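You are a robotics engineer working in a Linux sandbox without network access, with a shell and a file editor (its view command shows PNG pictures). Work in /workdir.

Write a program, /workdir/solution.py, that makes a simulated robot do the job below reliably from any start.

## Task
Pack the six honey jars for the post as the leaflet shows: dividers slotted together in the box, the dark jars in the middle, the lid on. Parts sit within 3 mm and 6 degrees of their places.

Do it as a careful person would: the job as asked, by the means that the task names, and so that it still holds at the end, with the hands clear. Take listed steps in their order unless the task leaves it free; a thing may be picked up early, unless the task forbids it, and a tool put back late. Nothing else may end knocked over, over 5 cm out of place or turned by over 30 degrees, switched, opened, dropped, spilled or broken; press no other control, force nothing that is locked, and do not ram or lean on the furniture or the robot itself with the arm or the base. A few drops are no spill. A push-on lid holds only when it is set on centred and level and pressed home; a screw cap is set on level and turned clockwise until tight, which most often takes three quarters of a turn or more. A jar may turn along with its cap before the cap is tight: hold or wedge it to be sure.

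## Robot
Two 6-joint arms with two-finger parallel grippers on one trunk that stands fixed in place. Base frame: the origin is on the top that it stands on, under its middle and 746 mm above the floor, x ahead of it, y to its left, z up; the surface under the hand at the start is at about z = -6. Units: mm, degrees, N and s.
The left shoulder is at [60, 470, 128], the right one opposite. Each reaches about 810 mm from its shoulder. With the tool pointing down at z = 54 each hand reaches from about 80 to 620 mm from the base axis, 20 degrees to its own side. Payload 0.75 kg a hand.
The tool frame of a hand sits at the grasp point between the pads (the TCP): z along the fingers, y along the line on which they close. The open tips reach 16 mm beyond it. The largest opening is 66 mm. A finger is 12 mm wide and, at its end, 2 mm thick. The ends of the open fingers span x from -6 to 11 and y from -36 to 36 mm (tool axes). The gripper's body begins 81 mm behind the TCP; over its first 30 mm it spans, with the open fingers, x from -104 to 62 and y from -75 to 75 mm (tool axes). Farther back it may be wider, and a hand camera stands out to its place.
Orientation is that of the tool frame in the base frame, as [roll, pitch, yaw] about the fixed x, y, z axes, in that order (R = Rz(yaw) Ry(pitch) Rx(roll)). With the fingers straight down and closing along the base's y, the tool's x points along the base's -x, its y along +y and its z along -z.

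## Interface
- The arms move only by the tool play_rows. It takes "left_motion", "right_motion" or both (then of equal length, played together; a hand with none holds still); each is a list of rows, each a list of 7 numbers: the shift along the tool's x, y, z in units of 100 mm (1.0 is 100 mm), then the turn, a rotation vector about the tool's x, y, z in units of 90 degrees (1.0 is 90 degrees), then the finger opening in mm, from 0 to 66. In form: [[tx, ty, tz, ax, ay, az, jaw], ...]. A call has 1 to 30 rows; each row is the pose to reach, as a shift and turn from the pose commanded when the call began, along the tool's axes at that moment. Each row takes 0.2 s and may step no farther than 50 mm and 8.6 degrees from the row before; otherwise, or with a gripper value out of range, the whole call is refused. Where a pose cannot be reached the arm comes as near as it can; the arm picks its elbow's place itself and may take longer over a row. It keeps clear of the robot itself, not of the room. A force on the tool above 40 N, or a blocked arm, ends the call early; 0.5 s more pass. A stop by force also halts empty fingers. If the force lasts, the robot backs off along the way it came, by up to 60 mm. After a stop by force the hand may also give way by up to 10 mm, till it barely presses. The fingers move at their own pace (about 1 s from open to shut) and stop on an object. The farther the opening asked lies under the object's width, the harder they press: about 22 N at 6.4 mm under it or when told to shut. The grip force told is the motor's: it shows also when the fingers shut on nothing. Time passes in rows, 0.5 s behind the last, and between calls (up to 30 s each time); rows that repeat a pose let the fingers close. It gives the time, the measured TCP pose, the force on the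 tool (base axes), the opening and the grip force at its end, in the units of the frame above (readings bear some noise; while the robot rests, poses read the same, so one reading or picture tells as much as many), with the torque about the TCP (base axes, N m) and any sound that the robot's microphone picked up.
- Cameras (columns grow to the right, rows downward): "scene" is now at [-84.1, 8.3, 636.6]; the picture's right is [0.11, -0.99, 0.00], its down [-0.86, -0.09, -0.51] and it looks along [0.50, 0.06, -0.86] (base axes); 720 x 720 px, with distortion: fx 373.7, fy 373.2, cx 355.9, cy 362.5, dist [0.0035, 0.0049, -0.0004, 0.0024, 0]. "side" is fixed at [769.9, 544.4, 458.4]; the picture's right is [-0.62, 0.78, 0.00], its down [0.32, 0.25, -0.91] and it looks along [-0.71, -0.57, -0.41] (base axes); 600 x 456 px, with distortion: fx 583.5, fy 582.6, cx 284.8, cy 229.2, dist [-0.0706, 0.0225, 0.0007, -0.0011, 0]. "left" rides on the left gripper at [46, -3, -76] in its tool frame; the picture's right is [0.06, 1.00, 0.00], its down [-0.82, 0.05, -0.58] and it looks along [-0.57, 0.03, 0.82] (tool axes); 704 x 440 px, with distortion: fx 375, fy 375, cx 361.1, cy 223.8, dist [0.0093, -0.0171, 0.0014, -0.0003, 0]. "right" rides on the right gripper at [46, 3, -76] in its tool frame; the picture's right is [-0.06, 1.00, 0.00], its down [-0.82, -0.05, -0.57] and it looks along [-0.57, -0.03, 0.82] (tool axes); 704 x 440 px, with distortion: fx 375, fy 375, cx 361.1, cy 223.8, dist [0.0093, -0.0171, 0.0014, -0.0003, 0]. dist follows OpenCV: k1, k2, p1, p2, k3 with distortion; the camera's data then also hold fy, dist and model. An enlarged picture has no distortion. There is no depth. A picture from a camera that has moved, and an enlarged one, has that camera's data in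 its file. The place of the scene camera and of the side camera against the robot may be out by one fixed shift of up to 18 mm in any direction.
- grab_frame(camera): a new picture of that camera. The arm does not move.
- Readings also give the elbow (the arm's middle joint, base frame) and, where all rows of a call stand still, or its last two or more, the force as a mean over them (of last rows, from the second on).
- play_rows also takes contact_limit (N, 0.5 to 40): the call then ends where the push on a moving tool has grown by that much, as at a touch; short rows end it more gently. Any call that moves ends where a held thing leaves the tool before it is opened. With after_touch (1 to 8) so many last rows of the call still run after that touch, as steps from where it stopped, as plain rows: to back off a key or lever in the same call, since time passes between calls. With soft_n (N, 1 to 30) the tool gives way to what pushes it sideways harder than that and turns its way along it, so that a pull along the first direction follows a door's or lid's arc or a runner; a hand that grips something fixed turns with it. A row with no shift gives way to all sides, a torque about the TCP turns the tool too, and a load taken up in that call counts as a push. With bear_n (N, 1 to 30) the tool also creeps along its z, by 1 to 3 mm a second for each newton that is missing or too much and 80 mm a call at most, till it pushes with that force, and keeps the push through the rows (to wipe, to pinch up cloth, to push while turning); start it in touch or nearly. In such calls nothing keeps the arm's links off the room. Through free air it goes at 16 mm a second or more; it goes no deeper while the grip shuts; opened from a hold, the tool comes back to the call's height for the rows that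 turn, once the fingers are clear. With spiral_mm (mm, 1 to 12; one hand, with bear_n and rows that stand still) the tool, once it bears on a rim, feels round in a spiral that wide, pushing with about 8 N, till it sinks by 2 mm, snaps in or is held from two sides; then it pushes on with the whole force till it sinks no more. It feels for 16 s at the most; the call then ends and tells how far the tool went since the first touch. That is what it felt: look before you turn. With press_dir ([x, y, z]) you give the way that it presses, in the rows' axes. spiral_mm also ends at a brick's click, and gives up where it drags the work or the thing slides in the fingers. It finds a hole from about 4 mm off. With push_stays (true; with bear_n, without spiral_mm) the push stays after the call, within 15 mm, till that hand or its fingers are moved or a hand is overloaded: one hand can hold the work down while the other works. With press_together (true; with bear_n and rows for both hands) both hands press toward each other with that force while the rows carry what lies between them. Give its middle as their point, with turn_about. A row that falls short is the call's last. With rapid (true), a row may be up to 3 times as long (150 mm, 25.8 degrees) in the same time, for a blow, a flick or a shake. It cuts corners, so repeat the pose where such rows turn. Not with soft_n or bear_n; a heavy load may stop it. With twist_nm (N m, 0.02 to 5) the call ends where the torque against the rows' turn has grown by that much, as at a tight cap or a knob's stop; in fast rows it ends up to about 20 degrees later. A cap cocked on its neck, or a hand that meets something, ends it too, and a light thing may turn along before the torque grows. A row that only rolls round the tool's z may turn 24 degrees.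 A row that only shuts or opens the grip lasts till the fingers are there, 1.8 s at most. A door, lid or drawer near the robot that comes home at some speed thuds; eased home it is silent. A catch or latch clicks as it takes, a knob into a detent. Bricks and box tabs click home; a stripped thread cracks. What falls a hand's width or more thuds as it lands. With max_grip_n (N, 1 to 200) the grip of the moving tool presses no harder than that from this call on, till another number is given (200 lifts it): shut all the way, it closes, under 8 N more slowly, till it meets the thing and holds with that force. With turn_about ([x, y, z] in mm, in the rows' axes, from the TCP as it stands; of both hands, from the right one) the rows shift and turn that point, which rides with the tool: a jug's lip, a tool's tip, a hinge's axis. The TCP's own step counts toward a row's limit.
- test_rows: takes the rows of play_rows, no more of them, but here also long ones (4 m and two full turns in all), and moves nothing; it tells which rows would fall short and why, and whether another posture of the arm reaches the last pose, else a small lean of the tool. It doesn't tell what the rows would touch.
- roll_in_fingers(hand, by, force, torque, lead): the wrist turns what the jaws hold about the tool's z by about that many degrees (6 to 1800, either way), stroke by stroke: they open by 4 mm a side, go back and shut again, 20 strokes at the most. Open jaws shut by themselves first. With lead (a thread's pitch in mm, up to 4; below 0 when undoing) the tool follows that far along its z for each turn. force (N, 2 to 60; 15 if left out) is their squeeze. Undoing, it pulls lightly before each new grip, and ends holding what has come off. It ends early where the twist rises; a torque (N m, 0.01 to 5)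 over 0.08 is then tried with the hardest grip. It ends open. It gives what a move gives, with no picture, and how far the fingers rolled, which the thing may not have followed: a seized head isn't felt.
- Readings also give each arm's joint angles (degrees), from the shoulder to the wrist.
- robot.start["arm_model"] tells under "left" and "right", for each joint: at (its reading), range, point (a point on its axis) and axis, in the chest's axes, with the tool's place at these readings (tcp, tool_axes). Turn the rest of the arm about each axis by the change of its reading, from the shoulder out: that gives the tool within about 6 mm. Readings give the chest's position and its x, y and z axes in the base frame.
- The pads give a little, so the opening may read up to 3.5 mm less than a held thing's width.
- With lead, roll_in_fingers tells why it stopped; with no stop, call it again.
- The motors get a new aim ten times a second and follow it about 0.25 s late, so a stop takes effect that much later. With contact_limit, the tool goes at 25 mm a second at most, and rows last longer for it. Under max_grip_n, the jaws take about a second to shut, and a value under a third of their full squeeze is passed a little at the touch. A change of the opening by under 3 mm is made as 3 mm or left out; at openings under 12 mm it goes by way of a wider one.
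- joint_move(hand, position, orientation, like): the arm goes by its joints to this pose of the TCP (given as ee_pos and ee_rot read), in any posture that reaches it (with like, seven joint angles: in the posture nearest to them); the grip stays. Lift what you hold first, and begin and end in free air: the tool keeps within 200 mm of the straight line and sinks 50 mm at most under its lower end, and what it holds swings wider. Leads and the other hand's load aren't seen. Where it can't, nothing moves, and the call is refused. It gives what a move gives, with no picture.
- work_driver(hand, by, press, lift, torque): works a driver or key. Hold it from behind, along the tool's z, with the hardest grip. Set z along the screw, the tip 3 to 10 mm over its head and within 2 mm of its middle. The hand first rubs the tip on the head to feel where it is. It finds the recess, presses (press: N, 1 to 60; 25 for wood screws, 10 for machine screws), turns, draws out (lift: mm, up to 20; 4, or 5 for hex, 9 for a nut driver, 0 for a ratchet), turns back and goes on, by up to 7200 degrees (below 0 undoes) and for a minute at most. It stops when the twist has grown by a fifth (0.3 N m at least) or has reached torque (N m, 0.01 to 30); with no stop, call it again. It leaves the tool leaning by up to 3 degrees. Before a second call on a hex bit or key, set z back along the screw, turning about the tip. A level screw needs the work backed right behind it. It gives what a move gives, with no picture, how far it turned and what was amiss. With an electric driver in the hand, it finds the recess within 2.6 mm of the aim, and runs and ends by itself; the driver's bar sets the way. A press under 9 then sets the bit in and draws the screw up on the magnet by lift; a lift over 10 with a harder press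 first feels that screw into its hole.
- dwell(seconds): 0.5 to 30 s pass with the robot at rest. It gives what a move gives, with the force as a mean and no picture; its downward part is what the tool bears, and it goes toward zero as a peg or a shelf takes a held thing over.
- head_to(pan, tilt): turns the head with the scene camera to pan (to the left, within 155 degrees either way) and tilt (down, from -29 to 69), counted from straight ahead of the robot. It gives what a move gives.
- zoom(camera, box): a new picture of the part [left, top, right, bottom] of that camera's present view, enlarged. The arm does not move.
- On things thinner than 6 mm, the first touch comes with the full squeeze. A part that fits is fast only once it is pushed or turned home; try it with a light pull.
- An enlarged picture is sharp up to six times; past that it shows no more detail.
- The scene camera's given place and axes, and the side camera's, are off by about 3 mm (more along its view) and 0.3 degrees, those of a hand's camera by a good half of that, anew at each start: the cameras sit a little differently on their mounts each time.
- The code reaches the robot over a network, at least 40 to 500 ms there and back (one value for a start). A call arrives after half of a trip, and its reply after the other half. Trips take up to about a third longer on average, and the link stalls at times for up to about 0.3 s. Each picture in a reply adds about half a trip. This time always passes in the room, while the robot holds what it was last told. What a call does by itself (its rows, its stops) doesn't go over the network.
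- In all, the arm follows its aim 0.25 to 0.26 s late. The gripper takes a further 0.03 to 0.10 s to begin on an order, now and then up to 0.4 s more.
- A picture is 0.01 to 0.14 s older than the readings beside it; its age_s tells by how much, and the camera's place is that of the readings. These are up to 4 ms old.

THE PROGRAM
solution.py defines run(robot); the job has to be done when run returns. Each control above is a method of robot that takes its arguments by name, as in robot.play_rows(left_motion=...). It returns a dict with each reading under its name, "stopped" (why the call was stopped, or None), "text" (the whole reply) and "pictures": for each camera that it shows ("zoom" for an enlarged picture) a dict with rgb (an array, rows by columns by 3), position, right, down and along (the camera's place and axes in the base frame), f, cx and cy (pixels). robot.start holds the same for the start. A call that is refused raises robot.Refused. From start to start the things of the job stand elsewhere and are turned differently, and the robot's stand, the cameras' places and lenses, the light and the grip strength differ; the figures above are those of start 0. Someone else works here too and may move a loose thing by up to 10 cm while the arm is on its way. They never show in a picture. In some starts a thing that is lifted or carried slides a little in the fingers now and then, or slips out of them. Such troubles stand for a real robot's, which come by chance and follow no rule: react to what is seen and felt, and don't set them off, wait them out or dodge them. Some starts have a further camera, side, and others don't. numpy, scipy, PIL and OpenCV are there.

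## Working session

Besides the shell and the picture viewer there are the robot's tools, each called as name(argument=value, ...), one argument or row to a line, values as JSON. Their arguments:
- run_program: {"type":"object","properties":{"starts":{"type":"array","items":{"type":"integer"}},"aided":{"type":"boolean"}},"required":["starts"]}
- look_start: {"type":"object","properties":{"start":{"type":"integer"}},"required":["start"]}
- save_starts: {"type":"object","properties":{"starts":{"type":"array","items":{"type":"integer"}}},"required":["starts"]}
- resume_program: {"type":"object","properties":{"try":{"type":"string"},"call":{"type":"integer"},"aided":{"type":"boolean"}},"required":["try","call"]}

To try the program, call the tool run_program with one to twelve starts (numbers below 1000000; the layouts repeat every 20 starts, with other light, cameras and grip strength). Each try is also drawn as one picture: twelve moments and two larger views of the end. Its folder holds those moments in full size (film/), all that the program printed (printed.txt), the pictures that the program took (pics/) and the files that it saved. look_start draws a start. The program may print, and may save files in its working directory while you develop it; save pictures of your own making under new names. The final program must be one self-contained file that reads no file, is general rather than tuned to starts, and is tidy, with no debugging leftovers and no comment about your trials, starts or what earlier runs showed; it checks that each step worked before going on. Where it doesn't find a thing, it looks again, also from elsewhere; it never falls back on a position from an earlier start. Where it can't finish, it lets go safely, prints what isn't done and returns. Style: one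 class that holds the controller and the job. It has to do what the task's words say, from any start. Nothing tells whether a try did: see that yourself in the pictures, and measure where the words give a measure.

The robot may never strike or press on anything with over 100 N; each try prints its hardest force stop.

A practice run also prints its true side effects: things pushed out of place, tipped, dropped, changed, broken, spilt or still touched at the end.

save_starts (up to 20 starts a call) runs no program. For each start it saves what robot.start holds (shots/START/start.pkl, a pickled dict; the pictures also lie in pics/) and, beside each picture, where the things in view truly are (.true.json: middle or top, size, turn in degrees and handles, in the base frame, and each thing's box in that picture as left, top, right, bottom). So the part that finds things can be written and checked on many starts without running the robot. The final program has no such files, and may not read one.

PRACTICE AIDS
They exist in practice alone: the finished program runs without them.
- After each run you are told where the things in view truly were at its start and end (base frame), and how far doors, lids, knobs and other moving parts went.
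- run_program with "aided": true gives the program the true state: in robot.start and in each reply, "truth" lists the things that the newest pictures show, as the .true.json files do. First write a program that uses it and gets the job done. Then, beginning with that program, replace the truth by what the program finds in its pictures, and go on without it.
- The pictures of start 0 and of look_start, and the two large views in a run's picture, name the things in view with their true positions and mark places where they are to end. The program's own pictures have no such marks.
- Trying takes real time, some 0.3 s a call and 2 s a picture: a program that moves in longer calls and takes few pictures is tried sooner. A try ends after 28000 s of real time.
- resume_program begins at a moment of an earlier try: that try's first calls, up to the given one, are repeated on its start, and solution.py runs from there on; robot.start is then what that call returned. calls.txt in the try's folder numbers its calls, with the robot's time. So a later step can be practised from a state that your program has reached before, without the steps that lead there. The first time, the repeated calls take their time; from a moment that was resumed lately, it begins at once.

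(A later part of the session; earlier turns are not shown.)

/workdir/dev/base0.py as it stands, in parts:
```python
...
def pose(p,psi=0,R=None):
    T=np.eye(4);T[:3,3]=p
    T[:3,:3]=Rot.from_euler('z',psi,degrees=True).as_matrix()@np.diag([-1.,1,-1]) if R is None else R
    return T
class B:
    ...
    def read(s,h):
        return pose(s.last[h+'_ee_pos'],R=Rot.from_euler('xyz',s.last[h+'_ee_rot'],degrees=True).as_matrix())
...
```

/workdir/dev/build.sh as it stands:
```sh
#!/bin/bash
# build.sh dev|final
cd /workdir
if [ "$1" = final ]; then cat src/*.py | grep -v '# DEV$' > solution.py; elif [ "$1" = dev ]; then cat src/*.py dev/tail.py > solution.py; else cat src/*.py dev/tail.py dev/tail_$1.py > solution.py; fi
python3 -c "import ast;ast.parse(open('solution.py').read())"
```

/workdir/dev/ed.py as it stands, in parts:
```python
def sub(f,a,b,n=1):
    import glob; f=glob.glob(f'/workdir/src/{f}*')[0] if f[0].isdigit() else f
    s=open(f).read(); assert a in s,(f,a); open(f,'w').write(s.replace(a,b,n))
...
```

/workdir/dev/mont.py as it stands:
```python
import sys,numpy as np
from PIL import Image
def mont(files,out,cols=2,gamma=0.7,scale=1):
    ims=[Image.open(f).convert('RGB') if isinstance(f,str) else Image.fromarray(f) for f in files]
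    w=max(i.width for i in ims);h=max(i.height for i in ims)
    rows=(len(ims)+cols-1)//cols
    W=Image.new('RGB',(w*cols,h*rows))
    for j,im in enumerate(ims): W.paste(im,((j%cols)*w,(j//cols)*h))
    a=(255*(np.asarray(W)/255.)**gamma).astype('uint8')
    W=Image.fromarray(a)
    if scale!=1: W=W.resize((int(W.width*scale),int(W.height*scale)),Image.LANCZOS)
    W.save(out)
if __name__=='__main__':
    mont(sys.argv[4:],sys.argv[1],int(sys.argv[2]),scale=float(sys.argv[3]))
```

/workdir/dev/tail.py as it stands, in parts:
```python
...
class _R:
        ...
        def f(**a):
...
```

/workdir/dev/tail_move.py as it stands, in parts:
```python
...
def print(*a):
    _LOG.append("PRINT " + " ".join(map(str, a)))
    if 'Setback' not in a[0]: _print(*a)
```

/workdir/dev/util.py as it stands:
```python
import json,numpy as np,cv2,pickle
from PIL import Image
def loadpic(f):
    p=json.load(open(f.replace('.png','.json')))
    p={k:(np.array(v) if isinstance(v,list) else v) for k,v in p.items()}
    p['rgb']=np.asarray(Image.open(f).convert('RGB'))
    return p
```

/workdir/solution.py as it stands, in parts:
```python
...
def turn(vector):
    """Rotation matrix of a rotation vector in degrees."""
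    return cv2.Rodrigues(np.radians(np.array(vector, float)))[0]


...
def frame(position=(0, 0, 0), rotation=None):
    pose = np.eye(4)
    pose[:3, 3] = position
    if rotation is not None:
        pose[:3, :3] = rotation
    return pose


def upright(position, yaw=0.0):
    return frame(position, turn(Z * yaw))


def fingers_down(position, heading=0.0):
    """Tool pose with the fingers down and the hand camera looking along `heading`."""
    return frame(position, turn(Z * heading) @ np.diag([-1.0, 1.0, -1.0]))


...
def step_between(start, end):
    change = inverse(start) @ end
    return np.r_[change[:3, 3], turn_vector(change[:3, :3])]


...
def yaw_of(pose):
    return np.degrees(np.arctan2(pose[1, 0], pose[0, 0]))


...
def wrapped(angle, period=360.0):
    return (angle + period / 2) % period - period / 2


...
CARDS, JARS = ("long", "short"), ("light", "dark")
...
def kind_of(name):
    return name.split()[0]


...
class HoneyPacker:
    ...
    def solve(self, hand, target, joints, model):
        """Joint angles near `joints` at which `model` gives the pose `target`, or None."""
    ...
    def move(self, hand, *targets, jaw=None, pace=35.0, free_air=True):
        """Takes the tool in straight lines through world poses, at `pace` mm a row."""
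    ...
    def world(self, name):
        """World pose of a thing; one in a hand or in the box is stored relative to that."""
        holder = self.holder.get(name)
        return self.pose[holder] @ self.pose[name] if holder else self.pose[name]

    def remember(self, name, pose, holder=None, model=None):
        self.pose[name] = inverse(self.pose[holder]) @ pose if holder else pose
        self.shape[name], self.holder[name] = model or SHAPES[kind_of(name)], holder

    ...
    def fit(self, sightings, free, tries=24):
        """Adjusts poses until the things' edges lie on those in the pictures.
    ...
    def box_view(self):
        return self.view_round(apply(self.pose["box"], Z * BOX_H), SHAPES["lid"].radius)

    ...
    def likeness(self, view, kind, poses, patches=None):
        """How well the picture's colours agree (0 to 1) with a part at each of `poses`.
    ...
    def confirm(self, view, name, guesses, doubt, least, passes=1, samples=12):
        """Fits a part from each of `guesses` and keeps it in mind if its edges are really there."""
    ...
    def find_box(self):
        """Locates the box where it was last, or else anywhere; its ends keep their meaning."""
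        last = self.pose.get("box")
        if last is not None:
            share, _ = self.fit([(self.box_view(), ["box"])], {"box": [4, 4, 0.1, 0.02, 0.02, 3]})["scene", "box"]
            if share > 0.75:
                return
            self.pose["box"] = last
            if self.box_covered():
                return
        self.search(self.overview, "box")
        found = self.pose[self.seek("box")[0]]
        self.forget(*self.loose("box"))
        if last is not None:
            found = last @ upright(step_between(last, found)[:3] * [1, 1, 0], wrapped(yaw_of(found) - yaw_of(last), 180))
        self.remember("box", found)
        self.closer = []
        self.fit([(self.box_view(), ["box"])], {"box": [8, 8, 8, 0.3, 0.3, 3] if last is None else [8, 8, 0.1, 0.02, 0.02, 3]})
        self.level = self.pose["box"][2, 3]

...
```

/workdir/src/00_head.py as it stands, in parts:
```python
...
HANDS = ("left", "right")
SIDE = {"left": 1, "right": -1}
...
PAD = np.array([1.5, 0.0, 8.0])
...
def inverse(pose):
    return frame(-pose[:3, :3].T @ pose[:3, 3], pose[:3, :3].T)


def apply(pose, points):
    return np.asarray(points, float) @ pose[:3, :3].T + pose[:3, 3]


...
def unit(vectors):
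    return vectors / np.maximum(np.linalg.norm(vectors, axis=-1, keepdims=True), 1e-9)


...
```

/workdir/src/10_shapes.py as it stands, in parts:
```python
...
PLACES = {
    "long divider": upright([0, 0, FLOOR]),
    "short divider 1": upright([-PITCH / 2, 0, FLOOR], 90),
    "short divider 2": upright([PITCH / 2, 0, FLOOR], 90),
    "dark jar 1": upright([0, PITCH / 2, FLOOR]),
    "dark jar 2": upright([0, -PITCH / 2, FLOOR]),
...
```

```bash
cd /workdir && head -30 dev/dbg.py; cat > dev/ev3.py <<'EOF'
import sys,glob,pickle,numpy as np
src=''.join(open(f).read() for f in sorted(glob.glob('/workdir/src/*.py')))
exec(src)
np.set_printoptions(precision=2,suppress=True,linewidth=220)
rows={'jar':[],'lid':[]}
for d in sorted(sum((glob.glob(f'/workdir/runs/{r}') for r in sys.argv[1:]),[])):
    F=pickle.load(open(d+'/fits.pkl','rb'))
    for place in PLACES:
        if 'divider' in place: continue
        held=[f for f in F if f['holder'].get(place) in HANDS and place in f['free']]
        after=[f for f in F if f['holder'].get(place)=='box' and place in f['free']]
        if len(held)<3 or not after: continue
        hand=held[-1]['holder'][place]
        def off(f):
            P=f['after']; w=P[f['holder'][place]]@P[place]; t=P['box']@PLACES[place]
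            r=unit((t[:3,3]-[60,470*SIDE[hand],0])*[1,1,0]); s=np.cross(Z,r)*SIDE[hand]
            e=apply(w,Z*33)-apply(t,Z*33)
            return [e@r,e@s]
        multi=[f for f in after if len(f['free'])>1]
        rows['lid' if 'lid' in place else 'jar'].append(off(held[-2])+off(held[-1])+off(after[0])+off((multi or after)[0]))
for k,v in rows.items():
    v=np.array(v);print(k,len(v),'\n mean',v.mean(0),'\n std',v.std(0))
    n=np.linalg.norm(v.reshape(len(v),-1,2),axis=2);print(' pct',np.percentile(n,[50,90,99,100],axis=0))
    print(' diff std',(v[:,4:6]-v[:,2:4]).std(0),(v[:,6:8]-v[:,2:4]).std(0))
EOF
python3 dev/ev3.py '012*' '014*' '015*' '016*'
```

```text
import sys,glob,pickle,numpy as np,cv2
sys.path.insert(0,'/workdir/dev')
from util import *
from mont import mont
np.set_printoptions(precision=2,suppress=True,linewidth=200)
exec(compile(''.join(open(f).read() for f in sorted(glob.glob('/workdir/src/*.py'))),'sol','exec'))
def overlay(P,view,names,k=1,crop=None):
    im=np.clip(view.image*110,0,255).astype(np.uint8)
    im=cv2.resize(im,None,fx=k,fy=k,interpolation=cv2.INTER_CUBIC)
    cl=cv2.resize(view.clear.astype(np.uint8),im.shape[1::-1],interpolation=cv2.INTER_NEAREST)
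    im[cl==0,2]=np.minimum(im[cl==0,2].astype(int)+25,255)
    for n in names:
        m=P.measure(view,n,{n:0},np.zeros((6,6)))
        if not m: continue
        for px,nr,pl,w in zip(m.pixel,m.normal,m.place,m.weight):
            hit=np.any((w>.25)&(abs(pl)<1.3))
            t=np.array([nr[1],-nr[0]])*2.5
            f=lambda p:tuple(int(x) for x in np.round(((p+.5)*k-.5)*16))
            cv2.line(im,f(px-t),f(px+t),(0,255,255) if hit else (255,0,0),1,cv2.LINE_AA,4)
    if crop is not None: im=im[int(crop[1]*k):int(crop[3]*k),int(crop[0]*k):int(crop[2]*k)]
    return im
def readpose(r,h): return frame(r[h+'_ee_pos'],Rotation.from_euler('xyz',r[h+'_ee_rot'],degrees=True).as_matrix())
def mkview(p,hand=None,r=None):
    im=p['rgb'].astype(np.float32)
    b=cv2.blur(im,(5,5))[::4,::4].reshape(-1,3); g=b.mean(1)
    ok=(np.ptp(b,axis=1)<0.22*g)&(g>50)
    grey=np.median(b[ok],0) if ok.sum()>100 else np.full(3,100.)
    R=np.array([p['right'],p['down'],p['along']]).T;u,_,vt=np.linalg.svd(R)
    M=frame(p['position'],u@vt)
    if hand: M=inverse(readpose(r,hand))@M
jar 156 
 mean [ 0.04  0.01  0.09  0.02 -0.25  0.05 -0.24  0.07] 
 std [0.68 0.56 0.54 0.42 0.75 0.71 0.74 0.73]
 pct [[0.73 0.54 0.92 0.89]
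 [1.32 1.   1.65 1.61]
 [1.81 1.54 2.01 2.19]
 [2.18 1.99 2.39 2.6 ]]
 diff std [0.57 0.6 ] [0.53 0.58]
lid 25 
 mean [ 0.24  0.02  0.71 -0.13  0.71 -0.09  0.71 -0.09] 
 std [0.56 0.7  0.42 0.46 0.55 0.49 0.55 0.49]
 pct [[0.81 0.83 0.88 0.88]
 [1.24 1.41 1.28 1.28]
 [1.72 1.95 2.46 2.46]
 [1.8  2.06 2.72 2.72]]
 diff std [0.23 0.12] [0.23 0.12]
```

```bash
cd /workdir && cat > dev/ev4.py <<'EOF'
import sys,glob,pickle,numpy as np
src=''.join(open(f).read() for f in sorted(glob.glob('/workdir/src/*.py')))
exec(src)
for d in sorted(sum((glob.glob(f'/workdir/runs/{r}') for r in sys.argv[1:]),[])):
    try: F=pickle.load(open(d+'/fits.pkl','rb'))
    except Exception as e: continue
    out=[]
    for place in PLACES:
        held=[f for f in F if f['holder'].get(place) in HANDS and place in f['free']]
        if not held: out.append('   - '); continue
        f=held[0]; p=apply(inverse(f['before'][place]),PAD); q=apply(inverse(f['after'][place]),PAD)
        out.append(f"{(q-p)[2]:5.1f}")
    sb=[l.strip()[15:] for l in open(d+'/log.txt') if l.startswith('PRINT Setback')]
    print(d.split('/')[-1].ljust(12),' '.join(out),[s[:60] for s in sb if 'stopped' in s or 'hold' in s][:3])
EOF
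python3 dev/ev4.py '010*' '011*' '012*' '014*' '016*'
```

```text
010_start0    -0.2  -0.4   0.3    -     -     -     -     -     -     -  []
010_start2    -0.1   0.1   0.2  -0.0   0.5  -0.3  -0.4  -0.0   0.0  -0.0 []
010_start7     0.8   0.6  -0.1  -0.1   0.2  -0.3  -0.3  -0.7  -0.4  -0.1 []
011_start1     3.0   0.7  -0.1   6.2   1.1   3.0   4.4   0.1   1.8  -0.2 []
011_start10    0.1  -0.1   0.8   0.1   0.4   0.1  -0.3   2.6  -0.0   0.2 []
011_start11   -0.2  -0.1   0.1   0.3  -0.2  -0.3  -0.3  -0.6  -0.4   4.7 []
011_start12   -0.2   0.3   0.2   0.5   0.7  -0.5  -0.5   0.5   0.3   0.1 ['the right hand was stopped: stopped in row 4 (right hand): t']
011_start13   -0.3  -0.2   0.3   0.5   0.3  -0.0  -0.2  -0.2   0.9   0.2 []
011_start3     0.1  -0.1  -0.8   0.6   0.5   8.7   0.1   1.1    -     -  ['the right hand was stopped: stopped in row 7 (right hand): t']
011_start4    -0.1  -0.5    -     -     -     -     -     -     -     -  []
011_start5     0.2   0.5   0.2   0.4   0.2   0.6  -0.4   4.1  -0.2   0.4 []
011_start8    -0.0  -0.2  -0.4   0.7    -     -     -     -     -     -  []
011_start9    -0.4  -0.6  -0.2   0.5   0.1   0.0  -0.5  -0.6  -0.2   0.1 []
012_start14    0.4   0.3  -0.0   0.3   0.4  -0.2  -0.7  -0.2   0.1   0.1 ['the left hand was stopped: stopped in row 10 (left hand): th']
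012_start15   -0.5   0.0  -0.1   0.4   0.5  -0.1  -0.4   1.0  -0.1  -0.1 []
012_start16   -0.5  -0.1  -0.2   0.3   0.3   0.2   1.2   0.1   0.6  -0.2 []
012_start17   -0.3  -0.4   0.0   0.7   0.9  -0.2  -0.1   0.9   0.6   0.1 []
012_start18    0.0  -0.2  -0.0   0.4   0.4  -0.6  -0.2   0.6   1.3   0.1 []
012_start19    0.1  -0.2   0.4   0.2   0.4   0.2  -0.3  -0.5   0.0   0.3 []
012_start20    0.5  -0.1  -0.1   0.5   0.2  -0.1   0.7   1.1   1.4   0.3 []
012_start21    0.2   1.0   0.3   0.4   0.7   0.4  -0.6  -0.1  -0.1   0.0 []
012_start23    0.1  -0.1   0.0   0.2   0.7   3.8   0.2   9.7   0.1   0.2 ['the left hand was stopped: stopped in row 6 (left hand): the']
012_start24   -0.0   0.4  -0.0  -0.8   0.3  -0.2  -0.1  -0.2   0.2  -0.2 []
012_start28   -0.2   0.1   0.4  -0.2    -     -     -     -     -     -  []
012_start32   -0.6   0.4   0.4   0.1   0.1  -0.6  -1.0   0.0  -0.4   0.3 []
014_start26   -0.2  -0.1   0.1   0.4   1.1  -0.4  -0.2   0.3   0.2   0.0 []
014_start27    0.6  -0.1   1.2   0.2   0.7  -0.2   0.2  -0.6  -0.2  -0.0 []
014_start28   -0.4   0.0   0.3   0.9   6.7  -0.7   1.5  -0.3   0.1   0.0 []
014_start6    -0.2  -0.2   0.5   0.8   0.9  -0.2  -0.5  -0.1   0.1  -0.1 []
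016_start50   -0.7   0.2   0.2   0.2   0.7  -0.1   0.6   0.1  -0.1   0.0 ['the right hand was stopped: stopped in row 4 (right hand): t']
016_start51   -0.4   0.5   0.4   0.6   0.5  -0.6  -0.2  -1.0  -0.2   0.1 []
016_start52   -1.1  -0.1   0.3   0.7   0.5  -0.3  -0.5  -1.3  -0.4   0.1 []
016_start53   -0.4  -0.1   0.5   0.9   0.4   0.1   0.0  -0.1  -0.3  -0.1 []
016_start54    0.3  -0.1   0.0   0.2   0.2  -0.0  -0.4   0.1   0.0   0.6 []
```

```bash
cd /workdir && dev/build.sh final && awk 'length>120{print FILENAME": "FNR": "length": "$0}' solution.py; python3 -m pyflakes solution.py 2>&1 | head; python3 -m pycodestyle --max-line-length=120 solution.py 2>&1 | head -3; cat > dev/unused.py <<'EOF'
import ast,re,collections
s=open('/workdir/solution.py').read();t=ast.parse(s)
words=collections.Counter(re.findall(r'[A-Za-z_]\w*',s))
defs=set()
for n in ast.walk(t):
    if isinstance(n,ast.FunctionDef): defs.add(n.name)
    if isinstance(n,ast.Name) and isinstance(n.ctx,ast.Store): defs.add(n.id)
    if isinstance(n,ast.Attribute) and isinstance(n.ctx,ast.Store): defs.add(n.attr)
print('once',[d for d in defs if words[d]<2])
loads={n.attr for n in ast.walk(t) if isinstance(n,ast.Attribute) and isinstance(n.ctx,ast.Load)}
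for n in ast.walk(t):
    if isinstance(n,ast.Call) and getattr(n.func,'id','') in('SimpleNamespace','dict'):
        for k in n.keywords:
            if k.arg and k.arg not in loads: print('field unused',k.arg,n.lineno)
    if isinstance(n,ast.FunctionDef):
        st={x.id for x in ast.walk(n) if isinstance(x,ast.Name) and isinstance(x.ctx,ast.Store)}|{a.arg for a in n.args.args}
        ld={x.id for x in ast.walk(n) if isinstance(x,ast.Name) and isinstance(x.ctx,ast.Load)}
        u=st-ld-{'_'}
        if u: print(n.name,'unused',u)
        if n.end_lineno-n.lineno>35: print('long',n.name,n.end_lineno-n.lineno)
L=s.split('\n')
for i,l in enumerate(L):
    if l.strip().startswith('# -----'): print(i+1,[x.strip()=='' for x in L[i-3:i+3]],l.strip()[-30:])
EOF
python3 dev/unused.py
```

```text
solution.py: 443: 121:                                clearance=80, tolerance=(0.6, 0.6, 2.0, 0.8, 0.8, 4.0), play=(0.7, 0.7, 0.2, 0.1, 0.1, 0),
solution.py: 859: 122:             so_far = np.linalg.solve(prior, np.concatenate([step_between(first[name], self.pose[name]) for name in free]))
solution.py: 984: 123:         jars = np.reshape([apply(self.world(name), Z * 42) - eye for name in self.shape if kind_of(name) in JARS], (-1, 3))
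solution.py: 1113: 129:             self.move(hand, fingers_down([ahead, SIDE[hand] * aside, 200], -SIDE[hand] * inward) @ frame(rotation=turn(Y * -15)))
solution.py: 1140: 121:             found = last @ upright(step_between(last, found)[:3] * [1, 1, 0], wrapped(yaw_of(found) - yaw_of(last), 180))
solution.py: 1143: 127:         self.fit([(self.box_view(), ["box"])], {"box": [8, 8, 8, 0.3, 0.3, 3] if last is None else [8, 8, 0.1, 0.02, 0.02, 3]})
solution.py: 1154: 129:             if (kind in CARDS or self.likeness(view, kind, pose, 1)[0] > 0.4) and self.confirm(view, name, guesses, doubt, 0.55):
solution.py: 1279: 121:                 + max(0, joints[ELBOW] - 135) + roll / 100 + max(0, roll - 60) / 8 + max(0, 45 - joints[WRIST_BEND]) / 2)
python3.13: No module named pyflakes
python3.13: No module named pycodestyle
once ['__init__']
solve unused {'self'}
long measure 50
long fit 38
field unused jacobian 838
field unused place 838
field unused weight 838
76 [False, True, True, False, True, False] --------------------- geometry
209 [False, True, True, False, True, False] ----------------------- shapes
480 [False, False, True, False, True, False] -------------------- arm model
591 [False, False, True, False, True, False] ----------------------- motion
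713 [False, False, True, False, True, False] --- fitting shapes to pictures
881 [False, False, True, False, True, False] --------------------- pictures
966 [False, False, True, False, True, False] --------------- finding things
1196 [False, False, True, False, True, False] ------- looking with the hands
1266 [False, False, True, False, True, False] --------------------- planning
1343 [False, False, True, False, True, False] --------------- handling parts
1461 [False, False, True, False, True, False] ---------------------- the job
```

```bash
cd /workdir && cat dev/ed.py && cat > /tmp/e1.py <<'EOF'
exec(open('/workdir/dev/ed.py').read())
sub('10','''                               clearance=80, tolerance=(0.6, 0.6, 2.0, 0.8, 0.8, 4.0), play=(0.7, 0.7, 0.2, 0.1, 0.1, 0),
                               seated=6)''','''                               clearance=80, tolerance=(0.6, 0.6, 2.0, 0.8, 0.8, 4.0),
                               play=(0.7, 0.7, 0.2, 0.1, 0.1, 0), seated=6)''')
sub('30','''            so_far = np.linalg.solve(prior, np.concatenate([step_between(first[name], self.pose[name]) for name in free]))
''','''            so_far = np.linalg.solve(prior, np.hstack([step_between(first[name], self.pose[name]) for name in free]))
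''')
sub('40','''        jars = np.reshape([apply(self.world(name), Z * 42) - eye for name in self.shape if kind_of(name) in JARS], (-1, 3))
        samples, lights = [], []
''','''        jars = [apply(self.world(name), Z * 42) - eye for name in self.shape if kind_of(name) in JARS]
        jars, samples, lights = np.reshape(jars, (-1, 3)), [], []
''')
sub('40','''            self.move(hand, fingers_down([ahead, SIDE[hand] * aside, 200], -SIDE[hand] * inward) @ frame(rotation=turn(Y * -15)))
''','''            lookout = fingers_down([ahead, SIDE[hand] * aside, 200], -SIDE[hand] * inward)
            self.move(hand, lookout @ frame(rotation=turn(Y * -15)))
''')
sub('40','''        if last is not None:
            found = last @ upright(step_between(last, found)[:3] * [1, 1, 0], wrapped(yaw_of(found) - yaw_of(last), 180))
        self.remember("box", found)
        self.closer = []
        self.fit([(self.box_view(), ["box"])], {"box": [8, 8, 8, 0.3, 0.3, 3] if last is None else [8, 8, 0.1, 0.02, 0.02, 3]})
''','''        doubt = [8, 8, 8, 0.3, 0.3, 3]
        if last is not None:
            turned = wrapped(yaw_of(found) - yaw_of(last), 180)
            found = last @ upright(step_between(last, found)[:3] * [1, 1, 0], turned)
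            doubt = [8, 8, 0.1, 0.02, 0.02, 3]
        self.remember("box", found)
        self.closer = []
        self.fit([(self.box_view(), ["box"])], {"box": doubt})
''')
sub('40','''            if (kind in CARDS or self.likeness(view, kind, pose, 1)[0] > 0.4) and self.confirm(view, name, guesses, doubt, 0.55):
''','''            likely = kind in CARDS or self.likeness(view, kind, pose, 1)[0] > 0.4
            if likely and self.confirm(view, name, guesses, doubt, 0.55):
''')
EOF
python3 /tmp/e1.py && dev/build.sh final && awk 'length>120' solution.py; cp solution.py dev/old/v14.py; dev/build.sh dev
```

```text
def sub(f,a,b,n=1):
    import glob; f=glob.glob(f'/workdir/src/{f}*')[0] if f[0].isdigit() else f
    s=open(f).read(); assert a in s,(f,a); open(f,'w').write(s.replace(a,b,n))
def between(f,a,b,new):
    import glob; f=glob.glob(f'/workdir/src/{f}*')[0] if f[0].isdigit() else f
    s=open(f).read(); i=s.index(a); j=s.index(b,i) if b else len(s); open(f,'w').write(s[:i]+new+s[j:])
                + max(0, joints[ELBOW] - 135) + roll / 100 + max(0, roll - 60) / 8 + max(0, 45 - joints[WRIST_BEND]) / 2)
```

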